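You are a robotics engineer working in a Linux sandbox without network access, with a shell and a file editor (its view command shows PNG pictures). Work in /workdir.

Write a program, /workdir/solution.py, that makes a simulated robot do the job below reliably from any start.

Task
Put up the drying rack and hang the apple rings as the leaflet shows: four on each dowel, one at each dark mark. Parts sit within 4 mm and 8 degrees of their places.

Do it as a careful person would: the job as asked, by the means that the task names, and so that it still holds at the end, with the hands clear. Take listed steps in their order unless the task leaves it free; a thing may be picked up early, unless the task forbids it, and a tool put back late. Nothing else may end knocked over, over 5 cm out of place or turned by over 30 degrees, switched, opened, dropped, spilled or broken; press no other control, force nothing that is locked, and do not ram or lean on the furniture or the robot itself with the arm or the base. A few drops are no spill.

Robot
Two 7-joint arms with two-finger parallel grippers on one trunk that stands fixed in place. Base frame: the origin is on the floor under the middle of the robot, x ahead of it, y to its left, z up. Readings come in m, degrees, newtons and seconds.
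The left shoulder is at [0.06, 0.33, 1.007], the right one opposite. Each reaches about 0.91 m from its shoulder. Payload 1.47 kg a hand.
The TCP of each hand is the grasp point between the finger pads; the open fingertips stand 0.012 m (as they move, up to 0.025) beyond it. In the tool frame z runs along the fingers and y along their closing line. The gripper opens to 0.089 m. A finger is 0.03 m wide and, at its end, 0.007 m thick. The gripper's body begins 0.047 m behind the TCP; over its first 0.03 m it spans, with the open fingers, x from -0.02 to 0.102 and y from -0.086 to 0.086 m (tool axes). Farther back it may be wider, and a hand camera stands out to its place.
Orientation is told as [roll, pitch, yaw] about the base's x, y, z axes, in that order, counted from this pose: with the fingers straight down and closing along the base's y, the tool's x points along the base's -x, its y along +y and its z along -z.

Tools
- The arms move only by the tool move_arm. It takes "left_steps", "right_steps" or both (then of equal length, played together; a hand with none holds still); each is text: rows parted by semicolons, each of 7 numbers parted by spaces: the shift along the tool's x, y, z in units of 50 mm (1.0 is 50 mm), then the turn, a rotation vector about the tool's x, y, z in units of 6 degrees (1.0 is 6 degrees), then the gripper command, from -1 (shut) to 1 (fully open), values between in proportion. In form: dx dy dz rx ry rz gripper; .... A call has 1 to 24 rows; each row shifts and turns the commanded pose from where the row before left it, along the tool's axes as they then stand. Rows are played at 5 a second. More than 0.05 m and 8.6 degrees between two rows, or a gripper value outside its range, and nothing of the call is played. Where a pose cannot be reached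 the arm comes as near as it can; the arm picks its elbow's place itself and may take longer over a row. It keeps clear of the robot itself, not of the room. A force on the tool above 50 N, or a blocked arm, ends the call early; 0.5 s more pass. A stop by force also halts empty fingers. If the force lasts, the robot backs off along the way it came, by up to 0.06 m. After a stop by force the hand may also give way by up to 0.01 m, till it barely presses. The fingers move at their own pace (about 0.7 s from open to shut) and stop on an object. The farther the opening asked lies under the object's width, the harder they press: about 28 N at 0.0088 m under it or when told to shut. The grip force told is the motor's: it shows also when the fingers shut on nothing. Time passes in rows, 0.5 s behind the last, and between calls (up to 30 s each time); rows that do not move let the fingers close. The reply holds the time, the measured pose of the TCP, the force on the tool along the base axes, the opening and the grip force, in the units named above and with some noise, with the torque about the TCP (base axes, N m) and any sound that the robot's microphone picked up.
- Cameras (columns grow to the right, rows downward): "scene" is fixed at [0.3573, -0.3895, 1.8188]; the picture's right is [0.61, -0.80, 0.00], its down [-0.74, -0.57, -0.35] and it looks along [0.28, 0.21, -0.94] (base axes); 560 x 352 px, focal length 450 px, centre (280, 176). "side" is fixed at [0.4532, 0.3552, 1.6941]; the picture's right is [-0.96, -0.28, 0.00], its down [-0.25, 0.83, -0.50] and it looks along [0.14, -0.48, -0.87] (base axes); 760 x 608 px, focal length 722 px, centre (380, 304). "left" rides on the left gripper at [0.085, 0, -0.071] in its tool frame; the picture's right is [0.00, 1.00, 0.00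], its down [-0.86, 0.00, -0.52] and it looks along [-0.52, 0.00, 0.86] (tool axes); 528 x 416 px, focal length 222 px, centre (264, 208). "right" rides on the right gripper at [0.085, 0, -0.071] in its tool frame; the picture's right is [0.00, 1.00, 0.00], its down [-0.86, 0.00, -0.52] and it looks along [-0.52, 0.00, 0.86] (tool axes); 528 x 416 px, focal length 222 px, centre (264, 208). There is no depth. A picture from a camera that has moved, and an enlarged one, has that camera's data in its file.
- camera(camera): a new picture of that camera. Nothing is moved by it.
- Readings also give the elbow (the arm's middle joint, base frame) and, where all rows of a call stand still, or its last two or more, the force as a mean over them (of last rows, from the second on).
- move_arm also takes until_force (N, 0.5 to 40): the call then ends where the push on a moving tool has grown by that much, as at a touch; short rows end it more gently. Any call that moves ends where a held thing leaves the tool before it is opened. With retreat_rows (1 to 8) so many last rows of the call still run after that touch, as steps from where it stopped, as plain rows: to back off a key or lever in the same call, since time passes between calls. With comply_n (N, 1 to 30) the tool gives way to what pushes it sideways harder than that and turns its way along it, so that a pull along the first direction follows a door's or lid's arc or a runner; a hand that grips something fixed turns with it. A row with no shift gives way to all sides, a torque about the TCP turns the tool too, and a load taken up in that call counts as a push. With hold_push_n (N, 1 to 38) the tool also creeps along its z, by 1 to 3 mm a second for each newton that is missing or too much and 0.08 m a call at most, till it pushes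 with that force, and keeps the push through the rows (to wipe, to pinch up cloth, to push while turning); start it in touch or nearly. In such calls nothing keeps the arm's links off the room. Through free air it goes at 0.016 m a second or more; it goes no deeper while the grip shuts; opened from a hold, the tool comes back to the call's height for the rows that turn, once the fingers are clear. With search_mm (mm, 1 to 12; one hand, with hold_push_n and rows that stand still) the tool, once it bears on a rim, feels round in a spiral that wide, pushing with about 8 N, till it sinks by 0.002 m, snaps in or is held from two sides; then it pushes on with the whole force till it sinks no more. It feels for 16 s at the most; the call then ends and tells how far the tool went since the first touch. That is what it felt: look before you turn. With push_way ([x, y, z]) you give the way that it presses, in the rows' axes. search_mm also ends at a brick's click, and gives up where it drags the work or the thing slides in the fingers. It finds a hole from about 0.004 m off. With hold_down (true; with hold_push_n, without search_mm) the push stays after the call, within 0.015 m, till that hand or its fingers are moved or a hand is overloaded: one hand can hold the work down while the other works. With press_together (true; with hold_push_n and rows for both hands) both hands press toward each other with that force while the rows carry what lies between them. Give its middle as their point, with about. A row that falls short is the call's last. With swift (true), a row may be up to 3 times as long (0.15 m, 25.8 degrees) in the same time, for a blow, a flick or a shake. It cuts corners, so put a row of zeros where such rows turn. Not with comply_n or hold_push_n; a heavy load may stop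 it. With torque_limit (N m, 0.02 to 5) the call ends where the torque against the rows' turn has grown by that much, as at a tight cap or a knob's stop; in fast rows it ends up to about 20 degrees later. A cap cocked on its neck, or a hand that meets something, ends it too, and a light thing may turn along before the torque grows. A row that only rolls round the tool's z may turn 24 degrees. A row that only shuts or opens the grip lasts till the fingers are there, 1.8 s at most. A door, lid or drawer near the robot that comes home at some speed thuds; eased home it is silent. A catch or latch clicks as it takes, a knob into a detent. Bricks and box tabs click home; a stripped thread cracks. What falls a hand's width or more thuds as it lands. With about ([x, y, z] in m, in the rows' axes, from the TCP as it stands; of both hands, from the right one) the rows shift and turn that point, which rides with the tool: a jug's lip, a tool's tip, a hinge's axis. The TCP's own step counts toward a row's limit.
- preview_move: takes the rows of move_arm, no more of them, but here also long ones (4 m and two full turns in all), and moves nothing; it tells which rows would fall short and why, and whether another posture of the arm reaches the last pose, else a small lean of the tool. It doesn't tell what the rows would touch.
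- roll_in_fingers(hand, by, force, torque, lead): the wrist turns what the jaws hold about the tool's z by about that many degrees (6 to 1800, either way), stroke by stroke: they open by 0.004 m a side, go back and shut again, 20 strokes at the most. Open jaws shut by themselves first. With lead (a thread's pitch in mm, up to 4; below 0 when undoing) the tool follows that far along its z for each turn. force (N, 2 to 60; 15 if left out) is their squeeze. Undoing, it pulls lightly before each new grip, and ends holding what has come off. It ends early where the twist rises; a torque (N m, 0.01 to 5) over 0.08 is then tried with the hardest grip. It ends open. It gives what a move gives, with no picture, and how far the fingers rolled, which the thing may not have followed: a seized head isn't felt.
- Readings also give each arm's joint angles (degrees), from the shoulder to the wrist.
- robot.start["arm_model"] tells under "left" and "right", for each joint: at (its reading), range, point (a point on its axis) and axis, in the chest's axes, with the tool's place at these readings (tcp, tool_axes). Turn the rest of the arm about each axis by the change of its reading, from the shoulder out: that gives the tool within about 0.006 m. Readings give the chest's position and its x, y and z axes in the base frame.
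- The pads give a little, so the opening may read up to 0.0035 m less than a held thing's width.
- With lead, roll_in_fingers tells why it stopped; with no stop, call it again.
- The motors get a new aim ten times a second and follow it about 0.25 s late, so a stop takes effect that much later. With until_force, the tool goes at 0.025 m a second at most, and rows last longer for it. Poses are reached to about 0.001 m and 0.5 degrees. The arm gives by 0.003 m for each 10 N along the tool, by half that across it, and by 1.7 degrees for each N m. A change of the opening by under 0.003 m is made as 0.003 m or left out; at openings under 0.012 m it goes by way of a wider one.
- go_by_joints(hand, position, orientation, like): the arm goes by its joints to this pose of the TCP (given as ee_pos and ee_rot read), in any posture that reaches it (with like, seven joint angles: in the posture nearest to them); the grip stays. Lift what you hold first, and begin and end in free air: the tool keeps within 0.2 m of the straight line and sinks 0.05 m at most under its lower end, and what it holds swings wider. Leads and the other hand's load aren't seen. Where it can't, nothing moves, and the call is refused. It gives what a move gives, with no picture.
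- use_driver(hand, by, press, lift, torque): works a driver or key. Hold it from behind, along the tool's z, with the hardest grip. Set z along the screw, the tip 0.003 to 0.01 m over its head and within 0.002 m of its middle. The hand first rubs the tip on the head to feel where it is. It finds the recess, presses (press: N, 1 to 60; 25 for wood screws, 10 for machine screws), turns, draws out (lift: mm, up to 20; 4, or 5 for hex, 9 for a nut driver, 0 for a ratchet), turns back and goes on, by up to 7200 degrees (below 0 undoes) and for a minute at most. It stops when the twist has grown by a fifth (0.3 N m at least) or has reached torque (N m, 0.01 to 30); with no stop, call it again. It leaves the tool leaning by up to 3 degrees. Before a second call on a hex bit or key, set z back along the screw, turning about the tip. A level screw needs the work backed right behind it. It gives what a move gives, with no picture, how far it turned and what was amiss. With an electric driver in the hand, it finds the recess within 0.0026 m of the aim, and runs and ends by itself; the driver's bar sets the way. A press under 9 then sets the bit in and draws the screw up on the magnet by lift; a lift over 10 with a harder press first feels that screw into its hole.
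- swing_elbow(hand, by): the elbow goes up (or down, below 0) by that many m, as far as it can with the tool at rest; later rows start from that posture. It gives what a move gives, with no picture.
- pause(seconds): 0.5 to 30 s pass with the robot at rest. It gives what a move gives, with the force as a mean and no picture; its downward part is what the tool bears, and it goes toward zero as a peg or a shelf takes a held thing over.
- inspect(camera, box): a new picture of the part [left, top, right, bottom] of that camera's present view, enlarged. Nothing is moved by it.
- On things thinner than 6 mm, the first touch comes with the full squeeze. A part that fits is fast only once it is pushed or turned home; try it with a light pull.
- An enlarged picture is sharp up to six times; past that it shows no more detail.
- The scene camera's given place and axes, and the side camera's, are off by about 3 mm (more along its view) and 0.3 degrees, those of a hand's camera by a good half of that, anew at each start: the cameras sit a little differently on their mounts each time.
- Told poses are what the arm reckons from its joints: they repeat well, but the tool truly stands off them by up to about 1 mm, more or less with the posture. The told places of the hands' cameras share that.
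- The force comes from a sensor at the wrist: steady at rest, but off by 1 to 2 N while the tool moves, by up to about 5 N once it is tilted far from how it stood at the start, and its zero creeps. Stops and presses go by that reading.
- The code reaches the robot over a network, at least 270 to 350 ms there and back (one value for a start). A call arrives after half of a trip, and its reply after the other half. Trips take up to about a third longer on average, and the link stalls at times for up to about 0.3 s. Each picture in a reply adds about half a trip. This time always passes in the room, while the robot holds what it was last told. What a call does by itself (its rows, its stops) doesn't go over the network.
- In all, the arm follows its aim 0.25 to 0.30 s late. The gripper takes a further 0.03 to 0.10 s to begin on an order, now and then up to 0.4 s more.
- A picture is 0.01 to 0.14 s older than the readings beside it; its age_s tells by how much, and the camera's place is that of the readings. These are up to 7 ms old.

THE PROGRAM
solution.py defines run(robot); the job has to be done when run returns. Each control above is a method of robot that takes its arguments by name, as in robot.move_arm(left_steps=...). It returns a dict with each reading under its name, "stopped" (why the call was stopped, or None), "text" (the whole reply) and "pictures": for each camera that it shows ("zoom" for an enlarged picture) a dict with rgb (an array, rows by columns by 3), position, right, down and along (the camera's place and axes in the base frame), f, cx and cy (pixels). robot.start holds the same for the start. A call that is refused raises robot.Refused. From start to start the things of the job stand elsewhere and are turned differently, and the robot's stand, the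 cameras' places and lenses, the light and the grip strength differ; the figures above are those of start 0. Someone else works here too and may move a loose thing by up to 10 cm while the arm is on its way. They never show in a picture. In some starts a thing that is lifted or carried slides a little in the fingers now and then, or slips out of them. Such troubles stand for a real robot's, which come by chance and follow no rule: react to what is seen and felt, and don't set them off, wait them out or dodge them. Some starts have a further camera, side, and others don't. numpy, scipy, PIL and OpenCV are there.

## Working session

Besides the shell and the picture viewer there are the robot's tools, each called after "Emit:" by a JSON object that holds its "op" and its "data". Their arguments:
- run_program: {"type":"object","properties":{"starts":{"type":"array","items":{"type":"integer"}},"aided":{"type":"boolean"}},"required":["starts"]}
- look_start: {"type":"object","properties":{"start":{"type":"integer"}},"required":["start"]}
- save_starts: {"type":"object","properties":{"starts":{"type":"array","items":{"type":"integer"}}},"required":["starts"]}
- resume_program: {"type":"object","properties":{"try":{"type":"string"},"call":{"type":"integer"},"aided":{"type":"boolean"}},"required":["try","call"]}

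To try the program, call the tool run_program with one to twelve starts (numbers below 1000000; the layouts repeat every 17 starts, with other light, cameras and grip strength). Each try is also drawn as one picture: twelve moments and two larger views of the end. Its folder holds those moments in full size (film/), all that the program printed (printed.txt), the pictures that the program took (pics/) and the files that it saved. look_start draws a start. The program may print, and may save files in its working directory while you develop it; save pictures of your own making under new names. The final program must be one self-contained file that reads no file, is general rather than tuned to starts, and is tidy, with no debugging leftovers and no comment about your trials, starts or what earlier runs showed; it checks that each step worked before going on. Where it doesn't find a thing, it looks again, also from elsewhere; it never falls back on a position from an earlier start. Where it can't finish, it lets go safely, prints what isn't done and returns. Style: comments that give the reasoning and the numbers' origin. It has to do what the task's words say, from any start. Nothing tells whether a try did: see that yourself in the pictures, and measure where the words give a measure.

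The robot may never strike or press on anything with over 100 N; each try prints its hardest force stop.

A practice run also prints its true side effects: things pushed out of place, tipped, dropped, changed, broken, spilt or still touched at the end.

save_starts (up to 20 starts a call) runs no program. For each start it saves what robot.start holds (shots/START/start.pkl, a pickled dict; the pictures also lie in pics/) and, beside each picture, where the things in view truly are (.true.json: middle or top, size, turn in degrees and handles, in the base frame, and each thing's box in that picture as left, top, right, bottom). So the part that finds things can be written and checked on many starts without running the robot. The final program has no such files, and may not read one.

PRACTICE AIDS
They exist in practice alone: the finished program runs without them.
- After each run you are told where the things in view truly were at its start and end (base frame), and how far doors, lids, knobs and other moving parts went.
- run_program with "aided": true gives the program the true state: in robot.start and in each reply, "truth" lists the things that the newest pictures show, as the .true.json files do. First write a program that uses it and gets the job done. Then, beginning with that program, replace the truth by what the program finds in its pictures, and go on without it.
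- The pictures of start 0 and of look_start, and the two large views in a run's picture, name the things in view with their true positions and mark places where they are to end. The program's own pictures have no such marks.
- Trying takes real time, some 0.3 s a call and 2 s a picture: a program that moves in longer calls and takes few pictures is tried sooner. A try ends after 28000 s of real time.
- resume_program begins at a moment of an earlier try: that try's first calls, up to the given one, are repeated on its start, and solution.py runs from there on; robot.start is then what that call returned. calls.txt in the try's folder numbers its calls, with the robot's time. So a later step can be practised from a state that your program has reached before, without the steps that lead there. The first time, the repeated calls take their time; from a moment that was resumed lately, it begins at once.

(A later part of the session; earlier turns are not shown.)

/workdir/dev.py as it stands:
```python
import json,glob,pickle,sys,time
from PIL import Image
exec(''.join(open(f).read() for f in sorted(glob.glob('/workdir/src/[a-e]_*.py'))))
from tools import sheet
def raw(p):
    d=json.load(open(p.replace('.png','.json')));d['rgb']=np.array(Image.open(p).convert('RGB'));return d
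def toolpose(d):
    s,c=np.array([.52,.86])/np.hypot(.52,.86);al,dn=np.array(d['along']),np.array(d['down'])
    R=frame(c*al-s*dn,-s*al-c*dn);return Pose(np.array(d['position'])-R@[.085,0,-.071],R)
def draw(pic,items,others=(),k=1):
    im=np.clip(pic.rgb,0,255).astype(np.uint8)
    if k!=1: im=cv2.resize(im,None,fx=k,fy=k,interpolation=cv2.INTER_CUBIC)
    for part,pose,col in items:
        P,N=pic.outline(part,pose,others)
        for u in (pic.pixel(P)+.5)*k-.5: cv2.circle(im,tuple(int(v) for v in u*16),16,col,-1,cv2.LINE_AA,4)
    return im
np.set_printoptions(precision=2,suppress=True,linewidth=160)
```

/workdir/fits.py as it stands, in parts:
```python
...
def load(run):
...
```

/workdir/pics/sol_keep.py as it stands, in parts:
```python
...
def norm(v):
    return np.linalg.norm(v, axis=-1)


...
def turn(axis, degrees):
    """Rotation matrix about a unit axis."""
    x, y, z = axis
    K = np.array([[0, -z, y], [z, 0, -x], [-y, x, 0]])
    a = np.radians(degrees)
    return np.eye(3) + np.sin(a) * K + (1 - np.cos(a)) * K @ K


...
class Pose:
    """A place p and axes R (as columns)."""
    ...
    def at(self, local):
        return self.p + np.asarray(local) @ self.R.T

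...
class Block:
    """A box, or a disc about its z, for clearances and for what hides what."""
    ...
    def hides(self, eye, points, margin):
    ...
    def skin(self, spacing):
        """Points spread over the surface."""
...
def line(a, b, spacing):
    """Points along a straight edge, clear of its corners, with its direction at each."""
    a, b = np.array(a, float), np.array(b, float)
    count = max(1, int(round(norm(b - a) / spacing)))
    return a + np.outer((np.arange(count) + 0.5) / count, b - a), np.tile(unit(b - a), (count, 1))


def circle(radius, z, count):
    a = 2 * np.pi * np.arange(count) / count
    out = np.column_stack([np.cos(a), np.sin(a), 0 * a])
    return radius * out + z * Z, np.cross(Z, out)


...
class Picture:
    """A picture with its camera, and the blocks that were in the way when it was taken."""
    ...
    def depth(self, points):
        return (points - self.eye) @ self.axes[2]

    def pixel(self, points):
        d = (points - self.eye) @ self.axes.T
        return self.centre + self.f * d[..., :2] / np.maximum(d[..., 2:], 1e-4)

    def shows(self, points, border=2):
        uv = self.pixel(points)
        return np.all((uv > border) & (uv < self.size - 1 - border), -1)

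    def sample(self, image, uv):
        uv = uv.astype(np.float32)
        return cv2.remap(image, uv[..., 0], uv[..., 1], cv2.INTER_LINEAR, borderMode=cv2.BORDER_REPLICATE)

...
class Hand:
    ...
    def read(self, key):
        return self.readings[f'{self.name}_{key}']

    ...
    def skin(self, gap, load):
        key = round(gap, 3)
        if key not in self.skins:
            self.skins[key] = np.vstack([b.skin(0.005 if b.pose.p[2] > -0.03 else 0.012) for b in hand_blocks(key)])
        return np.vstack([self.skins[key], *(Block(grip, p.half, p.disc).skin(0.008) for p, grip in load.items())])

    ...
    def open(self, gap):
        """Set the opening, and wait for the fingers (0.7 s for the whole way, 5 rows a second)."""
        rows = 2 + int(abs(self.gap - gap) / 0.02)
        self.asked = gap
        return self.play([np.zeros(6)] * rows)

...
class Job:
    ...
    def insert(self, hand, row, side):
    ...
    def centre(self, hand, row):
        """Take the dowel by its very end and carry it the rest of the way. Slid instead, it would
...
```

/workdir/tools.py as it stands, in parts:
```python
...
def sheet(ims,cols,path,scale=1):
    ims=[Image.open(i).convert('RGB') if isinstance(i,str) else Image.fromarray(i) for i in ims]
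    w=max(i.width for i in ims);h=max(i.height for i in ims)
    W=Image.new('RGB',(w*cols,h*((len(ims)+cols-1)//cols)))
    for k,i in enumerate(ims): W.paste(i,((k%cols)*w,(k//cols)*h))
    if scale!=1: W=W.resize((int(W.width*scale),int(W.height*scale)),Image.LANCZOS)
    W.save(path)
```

Emit:
{"op": "run_program", "data": {"starts": [9,10,11,12,13,14,15,16], "aided": true}}

```text
start 9: the program ran to its end; ended at 33 s after 21 calls; force stops 0; side effects: none; picture: runs/024_start9/film.png
truly, at the start (base frame, m): drying rack base middle [0.717, -0.038, 0.76], turned -88.0 degrees; forked post middle [0.586, 0.186, 0.793], turned -68.0 degrees; forked post middle [0.536, 0.081, 0.793], turned -77.0 degrees; forked post middle [0.553, -0.27, 0.793], turned -76.0 degrees; forked post middle [0.553, -0.345, 0.793], turned -82.0 degrees; wooden dowel middle [0.551, -0.095, 0.768], turned -79.0 degrees; apple ring middle [0.581, 0.335, 0.754], turned -66.0 degrees; apple ring middle [0.664, 0.181, 0.76], turned -88.0 degrees; apple ring middle [0.733, 0.317, 0.76], turned -103.0 degrees; apple ring middle [0.753, 0.185, 0.76], turned -88.0 degrees; wooden dowel middle [0.594, -0.087, 0.768], turned -79.0 degrees; apple ring middle [0.646, -0.295, 0.76], turned -83.0 degrees; apple ring middle [0.624, -0.422, 0.76], turned 154.0 degrees; apple ring middle [0.734, -0.284, 0.76], turned -83.0 degrees; apple ring middle [0.893, -0.354, 0.754], turned 161.0 degrees; dowel rest middle [0.572, -0.091, 0.759], turned -79.0 degrees
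truly, at the end (base frame, m): drying rack base middle [0.717, -0.038, 0.76], turned -88.0 degrees; forked post middle [0.586, 0.186, 0.793], turned -68.0 degrees; forked post middle [0.536, 0.081, 0.793], turned -77.0 degrees; forked post middle [0.553, -0.27, 0.793], turned -76.0 degrees; forked post middle [0.553, -0.345, 0.793], turned -82.0 degrees; wooden dowel middle [0.551, -0.095, 0.768], turned -79.0 degrees; apple ring middle [0.581, 0.335, 0.754], turned -66.0 degrees; apple ring middle [0.664, 0.181, 0.76], turned -88.0 degrees; apple ring middle [0.733, 0.317, 0.76], turned -103.0 degrees; apple ring middle [0.753, 0.185, 0.76], turned -88.0 degrees; wooden dowel middle [0.594, -0.087, 0.768], turned -79.0 degrees; apple ring middle [0.646, -0.295, 0.76], turned -83.0 degrees; apple ring middle [0.624, -0.422, 0.76], turned 154.0 degrees; apple ring middle [0.734, -0.284, 0.76], turned -83.0 degrees; apple ring middle [0.893, -0.354, 0.754], turned 161.0 degrees; small blue board middle [0.695, -0.334, 0.753], turned -83.0 degrees
True True

start 10: the program ran to its end; ended at 30 s after 20 calls; force stops 0; side effects: none; picture: runs/024_start10/film.png
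truly, at the start (base frame, m): drying rack base middle [0.723, -0.157, 0.76], turned -96.0 degrees; forked post middle [0.534, 0.102, 0.793], turned -56.0 degrees; forked post middle [0.542, 0.028, 0.793], turned -82.0 degrees; forked post middle [0.526, -0.375, 0.793], turned -75.0 degrees; forked post middle [0.572, -0.34, 0.793], turned -106.0 degrees; wooden dowel middle [0.534, -0.146, 0.768], turned -86.0 degrees; apple ring middle [0.661, 0.201, 0.759], turned 105.0 degrees; apple ring middle [0.635, 0.099, 0.76], turned -42.0 degrees; apple ring middle [0.803, 0.207, 0.758], turned 51.0 degrees; apple ring middle [0.784, 0.068, 0.76], turned 174.0 degrees; wooden dowel middle [0.578, -0.142, 0.768], turned -86.0 degrees; apple ring middle [0.638, -0.41, 0.76], turned -19.0 degrees; apple ring middle [0.617, -0.537, 0.76], turned 99.0 degrees; apple ring middle [0.739, -0.405, 0.76], turned -93.0 degrees; apple ring middle [0.767, -0.492, 0.76], turned 2.0 degrees; dowel rest middle [0.556, -0.144, 0.759], turned -86.0 degrees
truly, at the end (base frame, m): drying rack base middle [0.723, -0.157, 0.76], turned -96.0 degrees; forked post middle [0.534, 0.102, 0.793], turned -56.0 degrees; forked post middle [0.542, 0.028, 0.793], turned -82.0 degrees; forked post middle [0.526, -0.375, 0.793], turned -75.0 degrees; forked post middle [0.572, -0.34, 0.793], turned -106.0 degrees; wooden dowel middle [0.534, -0.146, 0.768], turned -86.0 degrees; apple ring middle [0.661, 0.201, 0.759], turned 105.0 degrees; apple ring middle [0.635, 0.099, 0.76], turned -42.0 degrees; apple ring middle [0.803, 0.207, 0.758], turned 51.0 degrees; apple ring middle [0.784, 0.068, 0.76], turned 174.0 degrees; wooden dowel middle [0.578, -0.142, 0.768], turned -86.0 degrees; apple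 ring middle [0.638, -0.41, 0.76], turned -19.0 degrees; apple ring middle [0.617, -0.537, 0.76], turned 99.0 degrees; apple ring middle [0.739, -0.405, 0.76], turned -93.0 degrees; apple ring middle [0.767, -0.492, 0.76], turned 2.0 degrees; small blue board middle [0.692, -0.447, 0.753], turned -93.0 degrees
truly, parts that move: white tart box lid flap turns from 90 (shut) to 0 (open) degrees: 0 at the start, 0 to 0 on the way, 0 at the end
True True

start 11: the program ran to its end; ended at 30 s after 21 calls; force stops 0; side effects: none; picture: runs/024_start11/film.png
truly, at the start (base frame, m): drying rack base middle [0.737, -0.052, 0.76], turned -86.0 degrees; forked post middle [0.562, 0.198, 0.793], turned -51.0 degrees; forked post middle [0.56, 0.14, 0.793], turned -93.0 degrees; forked post middle [0.595, -0.19, 0.793], turned -91.0 degrees; forked post middle [0.533, -0.343, 0.793], turned -121.0 degrees; wooden dowel middle [0.55, -0.019, 0.768], turned -99.0 degrees; apple ring middle [0.66, 0.258, 0.76], turned -94.0 degrees; apple ring middle [0.654, 0.169, 0.76], turned -94.0 degrees; apple ring middle [0.883, 0.264, 0.754], turned -82.0 degrees; apple ring middle [0.747, 0.147, 0.76], turned 151.0 degrees; wooden dowel middle [0.594, -0.026, 0.768], turned -99.0 degrees; apple ring middle [0.639, -0.261, 0.76], turned -147.0 degrees; apple ring middle [0.634, -0.431, 0.754], turned -60.0 degrees; apple ring middle [0.754, -0.24, 0.76], turned 68.0 degrees; apple ring middle [0.777, -0.375, 0.76], turned 83.0 degrees; small blue board middle [0.717, -0.3, 0.753], turned -90.0 degrees
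truly, at the end (base frame, m): drying rack base middle [0.737, -0.052, 0.76], turned -86.0 degrees; forked post middle [0.562, 0.198, 0.793], turned -51.0 degrees; forked post middle [0.56, 0.14, 0.793], turned -93.0 degrees; forked post middle [0.595, -0.19, 0.793], turned -91.0 degrees; forked post middle [0.533, -0.343, 0.793], turned -121.0 degrees; wooden dowel middle [0.55, -0.019, 0.768], turned -99.0 degrees; apple ring middle [0.66, 0.258, 0.76], turned -94.0 degrees; apple ring middle [0.654, 0.169, 0.76], turned -94.0 degrees; apple ring middle [0.883, 0.264, 0.754], turned -82.0 degrees; apple ring middle [0.747, 0.147, 0.76], turned 151.0 degrees; wooden dowel middle [0.594, -0.026, 0.768], turned -99.0 degrees; apple ring middle [0.639, -0.261, 0.76], turned -147.0 degrees; apple ring middle [0.634, -0.431, 0.754], turned -60.0 degrees; apple ring middle [0.754, -0.24, 0.76], turned 68.0 degrees; apple ring middle [0.777, -0.375, 0.76], turned 83.0 degrees; small blue board middle [0.701, 0.211, 0.753], turned -94.0 degrees
True True

start 12: the program ran to its end; ended at 31 s after 21 calls; force stops 0; side effects: none; picture: runs/024_start12/film.png
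truly, at the start (base frame, m): drying rack base middle [0.725, -0.156, 0.76], turned -100.0 degrees; forked post middle [0.568, 0.111, 0.793], turned -82.0 degrees; forked post middle [0.54, 0.058, 0.793], turned -95.0 degrees; forked post middle [0.571, -0.296, 0.793], turned -80.0 degrees; forked post middle [0.559, -0.367, 0.793], turned -109.0 degrees; wooden dowel middle [0.55, -0.138, 0.768], turned -92.0 degrees; apple ring middle [0.646, 0.215, 0.76], turned 101.0 degrees; apple ring middle [0.64, 0.127, 0.76], turned 69.0 degrees; apple ring middle [0.809, 0.177, 0.76], turned 43.0 degrees; apple ring middle [0.733, 0.073, 0.76], turned -109.0 degrees; wooden dowel middle [0.594, -0.139, 0.768], turned -92.0 degrees; apple ring middle [0.649, -0.426, 0.76], turned -143.0 degrees; apple ring middle [0.612, -0.516, 0.759], turned 155.0 degrees; apple ring middle [0.905, -0.399, 0.754], turned 115.0 degrees; apple ring middle [0.735, -0.547, 0.758], turned 88.0 degrees; dowel rest middle [0.572, -0.139, 0.759], turned -92.0 degrees
truly, at the end (base frame, m): drying rack base middle [0.725, -0.156, 0.76], turned -100.0 degrees; forked post middle [0.568, 0.111, 0.793], turned -82.0 degrees; forked post middle [0.54, 0.058, 0.793], turned -95.0 degrees; forked post middle [0.571, -0.296, 0.793], turned -80.0 degrees; forked post middle [0.559, -0.367, 0.793], turned -109.0 degrees; wooden dowel middle [0.55, -0.138, 0.768], turned -92.0 degrees; apple ring middle [0.646, 0.215, 0.76], turned 101.0 degrees; apple ring middle [0.64, 0.127, 0.76], turned 69.0 degrees; apple ring middle [0.809, 0.177, 0.76], turned 43.0 degrees; apple ring middle [0.733, 0.073, 0.76], turned -109.0 degrees; wooden dowel middle [0.594, -0.139, 0.768], turned -92.0 degrees; apple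 ring middle [0.649, -0.426, 0.76], turned -143.0 degrees; apple ring middle [0.612, -0.516, 0.759], turned 155.0 degrees; apple ring middle [0.905, -0.399, 0.754], turned 115.0 degrees; apple ring middle [0.735, -0.547, 0.758], turned 88.0 degrees; small blue board middle [0.705, 0.13, 0.753], turned -109.0 degrees
truly, parts that move: white tart box lid flap turns from 90 (shut) to 0 (open) degrees: 0 at the start, 0 to 0 on the way, 0 at the end
True True

start 13: the program ran to its end; ended at 30 s after 21 calls; force stops 0; side effects: none; picture: runs/024_start13/film.png
truly, at the start (base frame, m): drying rack base middle [0.716, -0.06, 0.76], turned -87.0 degrees; forked post middle [0.532, 0.208, 0.793], turned -71.0 degrees; forked post middle [0.529, 0.147, 0.793], turned -96.0 degrees; forked post middle [0.592, -0.179, 0.793], turned -100.0 degrees; forked post middle [0.55, -0.332, 0.793], turned -97.0 degrees; wooden dowel middle [0.535, -0.024, 0.768], turned -91.0 degrees; apple ring middle [0.66, 0.274, 0.76], turned -101.0 degrees; apple ring middle [0.668, 0.166, 0.76], turned -124.0 degrees; apple ring middle [0.764, 0.247, 0.76], turned -106.0 degrees; apple ring middle [0.753, 0.134, 0.76], turned -127.0 degrees; wooden dowel middle [0.579, -0.025, 0.768], turned -91.0 degrees; apple ring middle [0.633, -0.244, 0.76], turned -11.0 degrees; apple ring middle [0.634, -0.422, 0.754], turned -30.0 degrees; apple ring middle [0.783, -0.326, 0.76], turned 169.0 degrees; apple ring middle [0.773, -0.454, 0.754], turned -69.0 degrees; dowel rest middle [0.556, -0.024, 0.759], turned -91.0 degrees
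truly, at the end (base frame, m): drying rack base middle [0.716, -0.06, 0.76], turned -87.0 degrees; forked post middle [0.532, 0.208, 0.793], turned -71.0 degrees; forked post middle [0.529, 0.147, 0.793], turned -96.0 degrees; forked post middle [0.592, -0.179, 0.793], turned -100.0 degrees; forked post middle [0.55, -0.332, 0.793], turned -97.0 degrees; wooden dowel middle [0.535, -0.024, 0.768], turned -91.0 degrees; apple ring middle [0.66, 0.274, 0.76], turned -101.0 degrees; apple ring middle [0.668, 0.166, 0.76], turned -124.0 degrees; apple ring middle [0.764, 0.247, 0.76], turned -106.0 degrees; apple ring middle [0.753, 0.134, 0.76], turned -127.0 degrees; wooden dowel middle [0.579, -0.025, 0.768], turned -91.0 degrees; apple ring middle [0.633, -0.244, 0.76], turned -11.0 degrees; apple ring middle [0.634, -0.422, 0.754], turned -30.0 degrees; apple ring middle [0.783, -0.326, 0.76], turned 169.0 degrees; apple ring middle [0.773, -0.454, 0.754], turned -69.0 degrees; small blue board middle [0.709, 0.217, 0.753], turned -106.0 degrees
True True

start 14: the program ran to its end; ended at 31 s after 20 calls; force stops 0; side effects: none; picture: runs/024_start14/film.png
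truly, at the start (base frame, m): drying rack base middle [0.745, -0.007, 0.76], turned -89.0 degrees; forked post middle [0.546, 0.312, 0.793], turned -109.0 degrees; forked post middle [0.567, 0.242, 0.793], turned -53.0 degrees; forked post middle [0.588, -0.205, 0.793], turned -53.0 degrees; forked post middle [0.558, -0.289, 0.793], turned -68.0 degrees; wooden dowel middle [0.561, 0.006, 0.768], turned -86.0 degrees; apple ring middle [0.612, 0.364, 0.76], turned -172.0 degrees; apple ring middle [0.657, 0.219, 0.76], turned 1.0 degrees; apple ring middle [0.766, 0.327, 0.76], turned 44.0 degrees; apple ring middle [0.765, 0.223, 0.76], turned 104.0 degrees; wooden dowel middle [0.604, 0.009, 0.768], turned -86.0 degrees; apple ring middle [0.69, -0.211, 0.76], turned -99.0 degrees; apple ring middle [0.676, -0.299, 0.76], turned -99.0 degrees; apple ring middle [0.778, -0.225, 0.76], turned -99.0 degrees; apple ring middle [0.775, -0.381, 0.758], turned 112.0 degrees; dowel rest middle [0.582, 0.008, 0.759], turned -86.0 degrees
truly, at the end (base frame, m): drying rack base middle [0.745, -0.007, 0.76], turned -89.0 degrees; forked post middle [0.546, 0.312, 0.793], turned -109.0 degrees; forked post middle [0.567, 0.242, 0.793], turned -53.0 degrees; forked post middle [0.588, -0.205, 0.793], turned -53.0 degrees; forked post middle [0.558, -0.289, 0.793], turned -68.0 degrees; wooden dowel middle [0.561, 0.006, 0.768], turned -86.0 degrees; apple ring middle [0.612, 0.364, 0.76], turned -172.0 degrees; apple ring middle [0.657, 0.219, 0.76], turned 1.0 degrees; apple ring middle [0.766, 0.327, 0.76], turned 44.0 degrees; apple ring middle [0.765, 0.223, 0.76], turned 104.0 degrees; wooden dowel middle [0.604, 0.009, 0.768], turned -86.0 degrees; apple ring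 middle [0.69, -0.211, 0.76], turned -99.0 degrees; apple ring middle [0.676, -0.299, 0.76], turned -99.0 degrees; apple ring middle [0.778, -0.225, 0.76], turned -99.0 degrees; apple ring middle [0.775, -0.381, 0.758], turned 112.0 degrees; small blue board middle [0.693, 0.294, 0.753], turned -89.0 degrees
True True

start 15: the program ran to its end; ended at 33 s after 21 calls; force stops 0; side effects: none; picture: runs/024_start15/film.png
truly, at the start (base frame, m): drying rack base middle [0.725, -0.144, 0.76], turned -82.0 degrees; forked post middle [0.571, 0.112, 0.793], turned -69.0 degrees; forked post middle [0.523, 0.043, 0.793], turned -83.0 degrees; forked post middle [0.563, -0.372, 0.793], turned -113.0 degrees; forked post middle [0.555, -0.287, 0.793], turned -99.0 degrees; wooden dowel middle [0.537, -0.121, 0.768], turned -90.0 degrees; apple ring middle [0.658, 0.192, 0.76], turned -58.0 degrees; apple ring middle [0.649, 0.077, 0.76], turned -91.0 degrees; apple ring middle [0.852, 0.191, 0.754], turned 85.0 degrees; apple ring middle [0.745, 0.067, 0.76], turned -2.0 degrees; wooden dowel middle [0.581, -0.121, 0.768], turned -90.0 degrees; apple ring middle [0.658, -0.404, 0.76], turned -1.0 degrees; apple ring middle [0.696, -0.571, 0.754], turned 26.0 degrees; apple ring middle [0.78, -0.351, 0.76], turned -75.0 degrees; apple ring middle [0.869, -0.449, 0.754], turned -71.0 degrees; small blue board middle [0.694, 0.121, 0.753], turned -91.0 degrees
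truly, at the end (base frame, m): drying rack base middle [0.725, -0.144, 0.76], turned -82.0 degrees; forked post middle [0.571, 0.112, 0.793], turned -69.0 degrees; forked post middle [0.523, 0.043, 0.793], turned -83.0 degrees; forked post middle [0.563, -0.372, 0.793], turned -113.0 degrees; forked post middle [0.555, -0.287, 0.793], turned -99.0 degrees; wooden dowel middle [0.537, -0.121, 0.768], turned -90.0 degrees; apple ring middle [0.658, 0.192, 0.76], turned -58.0 degrees; apple ring middle [0.649, 0.077, 0.76], turned -91.0 degrees; apple ring middle [0.852, 0.191, 0.754], turned 85.0 degrees; apple ring middle [0.745, 0.067, 0.76], turned -2.0 degrees; wooden dowel middle [0.581, -0.121, 0.768], turned -90.0 degrees; apple ring middle [0.658, -0.404, 0.76], turned -1.0 degrees; apple ring middle [0.696, -0.571, 0.754], turned 26.0 degrees; apple ring middle [0.78, -0.351, 0.76], turned -75.0 degrees; apple ring middle [0.869, -0.449, 0.754], turned -71.0 degrees; small blue board middle [0.694, 0.121, 0.753], turned -91.0 degrees
truly, parts that move: white tart box lid flap turns from 90 (shut) to 0 (open) degrees: 0 at the start, 0 to 0 on the way, 0 at the end
True True

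start 16: the program ran to its end; ended at 33 s after 21 calls; force stops 0; side effects: none; picture: runs/024_start16/film.png
truly, at the start (base frame, m): drying rack base middle [0.718, -0.15, 0.76], turned -90.0 degrees; forked post middle [0.534, 0.143, 0.793], turned -107.0 degrees; forked post middle [0.526, 0.052, 0.793], turned -110.0 degrees; forked post middle [0.536, -0.363, 0.793], turned -105.0 degrees; forked post middle [0.547, -0.439, 0.793], turned -76.0 degrees; wooden dowel middle [0.549, -0.171, 0.768], turned -90.0 degrees; apple ring middle [0.628, 0.191, 0.76], turned 11.0 degrees; apple ring middle [0.651, 0.09, 0.76], turned -100.0 degrees; apple ring middle [0.768, 0.222, 0.758], turned -42.0 degrees; apple ring middle [0.738, 0.074, 0.76], turned -100.0 degrees; wooden dowel middle [0.593, -0.171, 0.768], turned -90.0 degrees; apple ring middle [0.651, -0.384, 0.76], turned -85.0 degrees; apple ring middle [0.656, -0.5, 0.76], turned -156.0 degrees; apple ring middle [0.755, -0.366, 0.76], turned 41.0 degrees; apple ring middle [0.878, -0.369, 0.754], turned 92.0 degrees; dowel rest middle [0.571, -0.171, 0.759], turned -90.0 degrees
truly, at the end (base frame, m): drying rack base middle [0.718, -0.15, 0.76], turned -90.0 degrees; forked post middle [0.534, 0.143, 0.793], turned -107.0 degrees; forked post middle [0.526, 0.052, 0.793], turned -110.0 degrees; forked post middle [0.536, -0.363, 0.793], turned -105.0 degrees; forked post middle [0.547, -0.439, 0.793], turned -76.0 degrees; wooden dowel middle [0.549, -0.171, 0.768], turned -90.0 degrees; apple ring middle [0.628, 0.191, 0.76], turned 11.0 degrees; apple ring middle [0.651, 0.09, 0.76], turned -100.0 degrees; apple ring middle [0.768, 0.222, 0.758], turned -42.0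 degrees; apple ring middle [0.738, 0.074, 0.76], turned -100.0 degrees; wooden dowel middle [0.593, -0.171, 0.768], turned -90.0 degrees; apple ring middle [0.651, -0.384, 0.76], turned -85.0 degrees; apple ring middle [0.656, -0.5, 0.76], turned -156.0 degrees; apple ring middle [0.755, -0.366, 0.76], turned 41.0 degrees; apple ring middle [0.878, -0.369, 0.754], turned 92.0 degrees; small blue board middle [0.699, -0.425, 0.753], turned -85.0 degrees
truly, parts that move: white tart box lid flap turns from 90 (shut) to 0 (open) degrees: 0 at the start, 0 to 0 on the way, 0 at the end
True True
```

```bash
cd /workdir && cat > sv.py <<'E'
from dev import *
def survey(k):
    d=pickle.load(open(glob.glob('/workdir/runs/02[34]_start%d/survey.pkl'%k)[0],'rb'))
    P=[Picture(p['raw'],Pose(*p['cam']),[Block(Pose(a,R),h,c) for a,R,h,c in p['hands']]) for p in d['pics']]
    return P,d['truth']
E
python - <<'E'
import sys;sys.path.insert(0,'/workdir')
from sv import *
P,T=survey(15)
sheet([np.clip(p.rgb,0,255).astype(np.uint8) for p in P],4,'pics/a.png',.75)
print([(t['name'],t.get('centre'),t.get('size')) for t in T if not any(k in t['name'] for k in('ring','post','dowel'))])
E
```

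```text
[('drying rack base', [0.725, -0.144, 0.76], [0.26, 0.144, 0.02]), ('small blue board', [0.704, -0.404, 0.753], [0.175, 0.175, 0.006]), ('small blue board', [0.694, 0.121, 0.753], [0.175, 0.175, 0.006])]
```

View /workdir/pics/a.png

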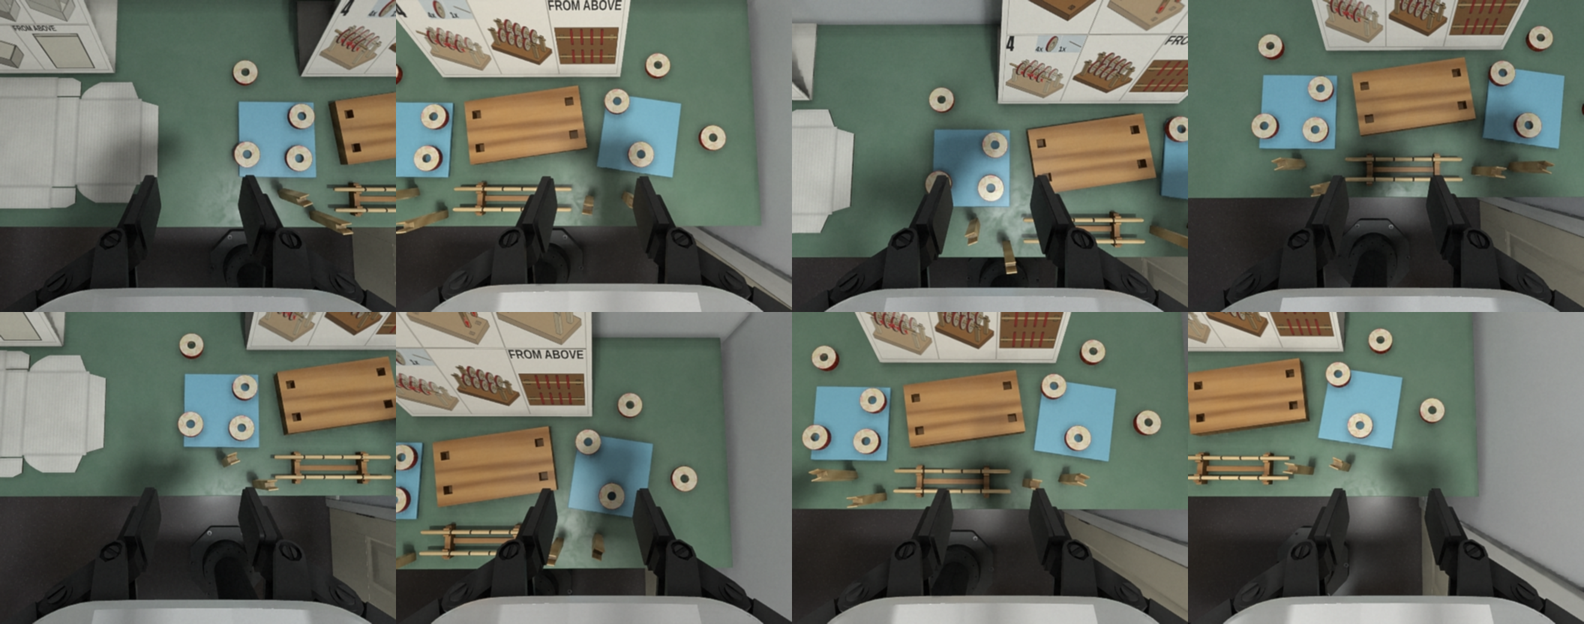

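```bash
cd /workdir && cat > c1.py <<'E'
from sv import *
import matplotlib;matplotlib.use('Agg');import matplotlib.pyplot as plt
S={}
rng=np.random.default_rng(0)
for k in range(17):
    P,T=survey(k)
    for p in P:
        L=np.log(p.rgb+4);C=np.stack([L[...,0]-L[...,1],L[...,1]-L[...,2]],-1)
        g=C[(C[...,0]<-.2)&(C[...,1]>0)&(p.rgb[...,1]>50)];ref=np.median(g,0)
        S.setdefault('ref',[]).append(np.r_[ref,ref][None])
        for t in T:
            if 'centre' not in t: continue
            Q=Pose(t['centre'],turn(Z,(t.get('yaw') or 0)+90));n=t['name']
            if 'apple' in n: pts=circle(.019,.0045,6)[0]
            elif 'forked' in n: pts=np.array([[0,0,z] for z in(-.025,-.01,.005,.02)])
            elif 'rack base' in n: pts=np.c_[rng.uniform(-.06,.06,10),rng.uniform(-.09,.09,10),np.full(10,.01)]
            elif 'wooden' in n: pts=np.array([[0,y,0] for y in(-.11,-.09,-.04,0,.04,.09,.11)])
            elif 'blue' in n: pts=np.c_[rng.uniform(-.08,.08,4),rng.uniform(-.08,.08,4),np.full(4,.003)]
            else: continue
            pts=Q.at(pts);keep=p.shows(pts)
            for b in p.hands: keep&=~b.hides(p.eye,pts,.003)
            if keep.any():
                c=p.sample(C,p.pixel(pts[keep])[None])[0];S.setdefault(n,[]).append(np.c_[c,c-ref])
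        c=C[::40,::40].reshape(-1,2)[:110];S.setdefault('all',[]).append(np.c_[c,c-ref])
f,a=plt.subplots(1,2,figsize=(15,7))
for n in ['all']+[n for n in S if n!='all']:
    v=np.vstack(S[n])
    for i in(0,1): a[i].plot(v[:,2*i],v[:,2*i+1],'.',ms=1.5,label=n)
a[0].legend(markerscale=8);a[0].grid();a[1].grid();a[0].axis([-.8,.8,-.5,.9]);a[1].axis([-.4,1.2,-.7,.7]);plt.tight_layout();plt.savefig('pics/a.png',dpi=85)
E
python c1.py
```

```text
Traceback (most recent call last):
  File "/workdir/c1.py", line 2, in <module>
    import matplotlib;matplotlib.use('Agg');import matplotlib.pyplot as plt
    ^^^^^^^^^^^^^^^^^
ModuleNotFoundError: No module named 'matplotlib'
```

View /workdir/pics/a.png

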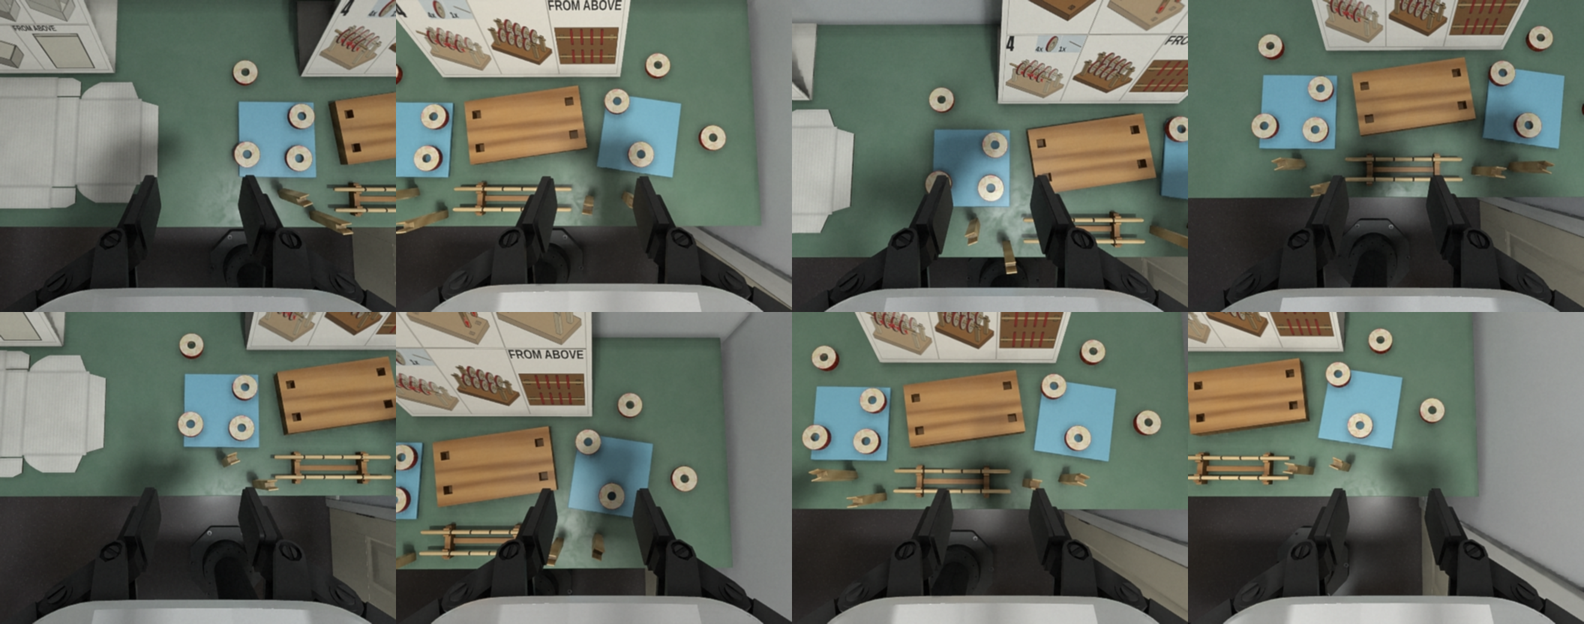

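```bash
cd /workdir && python - <<'E'
s=open('c1.py').read()
s=s.replace("import matplotlib;matplotlib.use('Agg');import matplotlib.pyplot as plt\n","")
s=s[:s.index('f,a=plt')]+'''
im=np.full((600,1400,3),255,np.uint8);cols=[(190,190,190),(255,0,0),(0,160,0),(0,0,255),(255,140,0),(160,0,160),(0,170,170),(0,0,0)]
def uv(v,i): return (int(700*i+(v[0]+(.8,.4)[i])*430),int(600-(v[1]+(.5,.7)[i])*430))
for i in(0,1):
    for a in np.arange(-.8,1.21,.2):
        cv2.line(im,uv((a,-1),i),uv((a,1),i),(230,230,230)) if 700*i<uv((a,0),i)[0]<700*i+700 else 0
        cv2.putText(im,'%.1f'%a,(uv((a,0),i)[0],595),0,.4,(0,0,0)) if 700*i<uv((a,0),i)[0]<700*i+700 else 0
        cv2.putText(im,'%.1f'%a,(700*i,uv((0,a),i)[1]),0,.4,(0,0,0))
for j,n in enumerate(['all']+[n for n in S if n!='all']):
    v=np.vstack(S[n]);cv2.putText(im,n,(40,20+16*j),0,.5,cols[j]);print(n,np.percentile(v,[5,50,95],0).T.round(2).tolist())
    for i in(0,1):
        for x in v: cv2.circle(im,uv(x[2*i:2*i+2],i),1 if n=='ref' else 0,cols[j],-1)
Image.fromarray(im).save('pics/a.png')
'''
open('c1.py','w').write(s)
E
python c1.py
```

```text
all [[-0.27, -0.04, 0.29], [-0.05, 0.14, 0.41], [-0.04, 0.18, 0.5], [-0.16, -0.01, 0.26]]
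ref [[-0.24, -0.21, -0.2], [0.05, 0.15, 0.19], [-0.24, -0.21, -0.2], [0.05, 0.15, 0.19]]
drying rack base [[0.23, 0.28, 0.33], [0.37, 0.42, 0.47], [0.46, 0.49, 0.56], [0.21, 0.27, 0.41]]
forked post [[0.09, 0.15, 0.21], [0.26, 0.36, 0.43], [0.31, 0.37, 0.43], [0.1, 0.21, 0.34]]
wooden dowel [[0.1, 0.13, 0.18], [0.25, 0.28, 0.33], [0.32, 0.34, 0.4], [0.1, 0.13, 0.26]]
apple ring [[0.02, 0.06, 0.11], [0.11, 0.15, 0.2], [0.24, 0.27, 0.34], [-0.05, 0.0, 0.13]]
small blue board [[-0.37, -0.32, 0.09], [-0.12, -0.08, 0.17], [-0.15, -0.11, 0.32], [-0.26, -0.25, 0.02]]
```

View /workdir/pics/a.png

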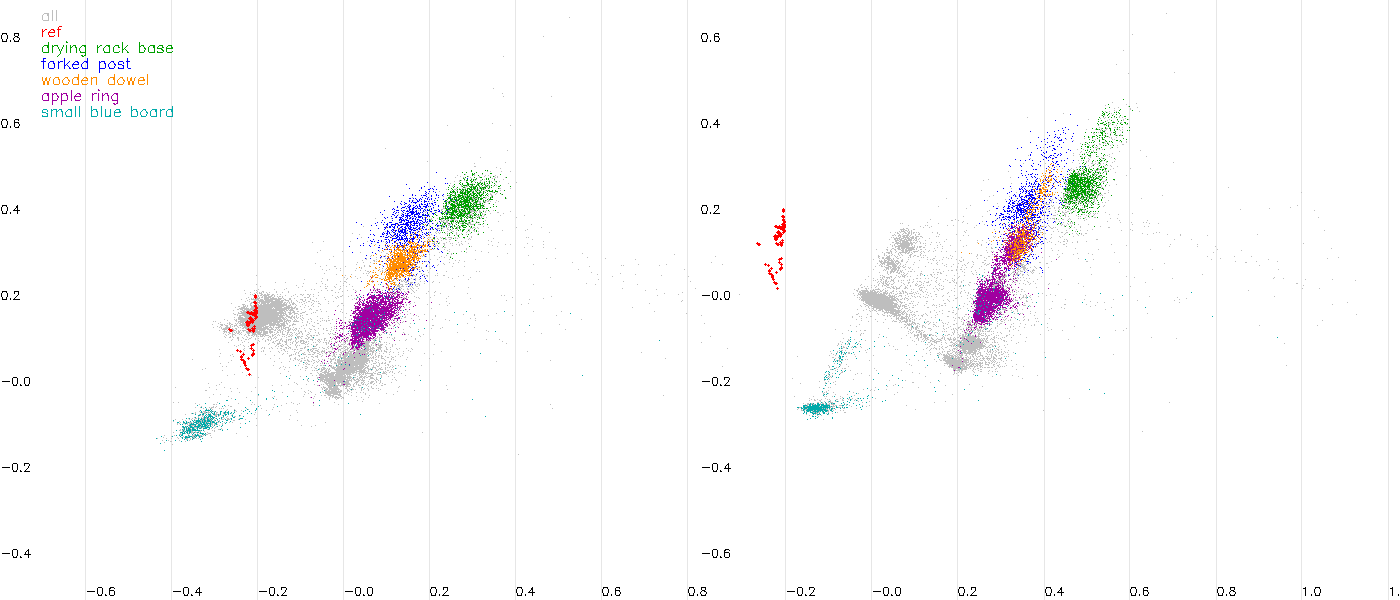

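```bash
cd /workdir && cat > src/d_find.py <<'E'
# ---------------------------------------------------------------- finding things from scratch

# Tints as (log R/G, log G/B), counted from the table's: neither shade nor a colour cast changes them.
TINTS = {'table': [(0, 0), (0.06, -0.04)], 'mat': [(-0.13, -0.25)], 'grey': [(0.2, -0.14)],
         'apple': [(0.26, 0), (0.6, 0.05), (0.9, 0.1)], 'light wood': [(0.33, 0.13), (0.35, 0.21)], 'dark wood': [(0.48, 0.27)]}
TABLE_TINT = (-0.19, 0.15)          # in white light

# The plan of the table: cells of 2 mm, over all that the arms reach.
CELL, GRID_FROM, GRID_CELLS = 0.002, np.array([0.4, -0.8]), np.array([330, 750])


def stuffs(picture):
    """For each stuff, how much each pixel looks like it (0 to 1)."""
    tint = -np.diff(np.log(picture.rgb + 4))
    table = np.array(TABLE_TINT, np.float32)
    for radius in (0.1, 0.06, 0.04):
        near = norm(tint - table) < radius
        table = tint[near].mean(0) if near.any() else table
    like = {name: np.exp(-0.5 * (np.min([norm(tint - table - t) for t in tints], 0) / 0.06) ** 2) + 1e-30
            for name, tints in TINTS.items()}
    total = sum(like.values())
    return {name: (value / total).astype(np.float32) for name, value in like.items()}


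def unhidden(picture):
    """1 for the pixels that no hand covers."""
    mask = np.ones(picture.rgb.shape[:2], np.float32)
    for block in picture.hands:
        points = block.skin(0.02)
        uv = picture.pixel(points[picture.depth(points) > 0.005])
        if len(uv) > 2:
            cv2.fillConvexPoly(mask, cv2.convexHull(uv.astype(np.int32)), 0)
    return cv2.erode(mask, np.ones((9, 9)))


class Survey:
    """Pictures from several places, laid over one another in the plan.

    A point inside a part has the part's tint in all of them; a point beside or above it does not.
    """

    def __init__(self, pictures):
        self.pictures = pictures
        self.masks = [unhidden(p) for p in pictures]
        self.stuffs = [stuffs(p) for p in pictures]
        self.layers = {}

    def views(self, stuff, z):
        """Each picture's plan of a stuff at a height, and which cells of it that picture shows."""
        for picture, mask, like in zip(self.pictures, self.masks, self.stuffs):
            lens = np.array([[picture.f, 0, picture.centre[0]], [0, picture.f, picture.centre[1]], [0, 0, 1]])
            to_pixel = lens @ picture.axes @ np.column_stack([CELL * Y, CELL * X, np.r_[GRID_FROM, z] - picture.eye])
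            plan = cv2.warpPerspective(np.dstack([like[stuff] * mask, mask]), to_pixel, GRID_CELLS[::-1],
                                       flags=cv2.INTER_LINEAR | cv2.WARP_INVERSE_MAP)
            yield plan[..., 0], plan[..., 1]

    def layer(self, stuff, z):
        """The share of the pictures that show the stuff, for each cell at a height."""
        key = stuff, round(z / CELL)
        if key not in self.layers:
            like, seen = np.sum(list(self.views(stuff, key[1] * CELL)), 0)
            self.layers[key] = like / (seen + 0.2)
        return self.layers[key]
E
sed -i '/^CELL, GRID_FROM/d' src/e_world.py
python - <<'E'
import sys;sys.path.insert(0,'/workdir')
from sv import *
P,T=survey(15);t=time.time();S=Survey(P);print(time.time()-t)
def f(m): return (np.clip(m,0,1)*255).astype(np.uint8)[::-1,::-1]
ims=[f(np.dstack([S.layer('apple',.763),S.layer('light wood',.768),S.layer('dark wood',.77)])),f(np.dstack([S.layer('mat',.756),np.max([v[0] for v in S.views('table',.75)],0),S.layer('light wood',.81)]))]
print(time.time()-t)
p=P[6];c=[t for t in T if 'rest' in t['name']];print(c)
ims.append(cv2.resize(np.clip(p.rgb,0,255).astype(np.uint8)[190:270,120:302],(750,330),interpolation=cv2.INTER_CUBIC));ims.append(cv2.resize(f(S.masks[0])[::-1,::-1][...,None]//255*np.clip(P[0].rgb,0,255).astype(np.uint8),(420,330)))
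sheet(ims,2,'pics/a.png',1)
E
```

```text
0.6153359413146973
0.7237143516540527
[{'name': 'dowel rest', 'centre': [0.559, -0.121, 0.759], 'size': [0.162, 0.072, 0.019], 'yaw': -90.0, 'tilt': 0, 'foot_top_z': [0.75, 0.769]}]
```

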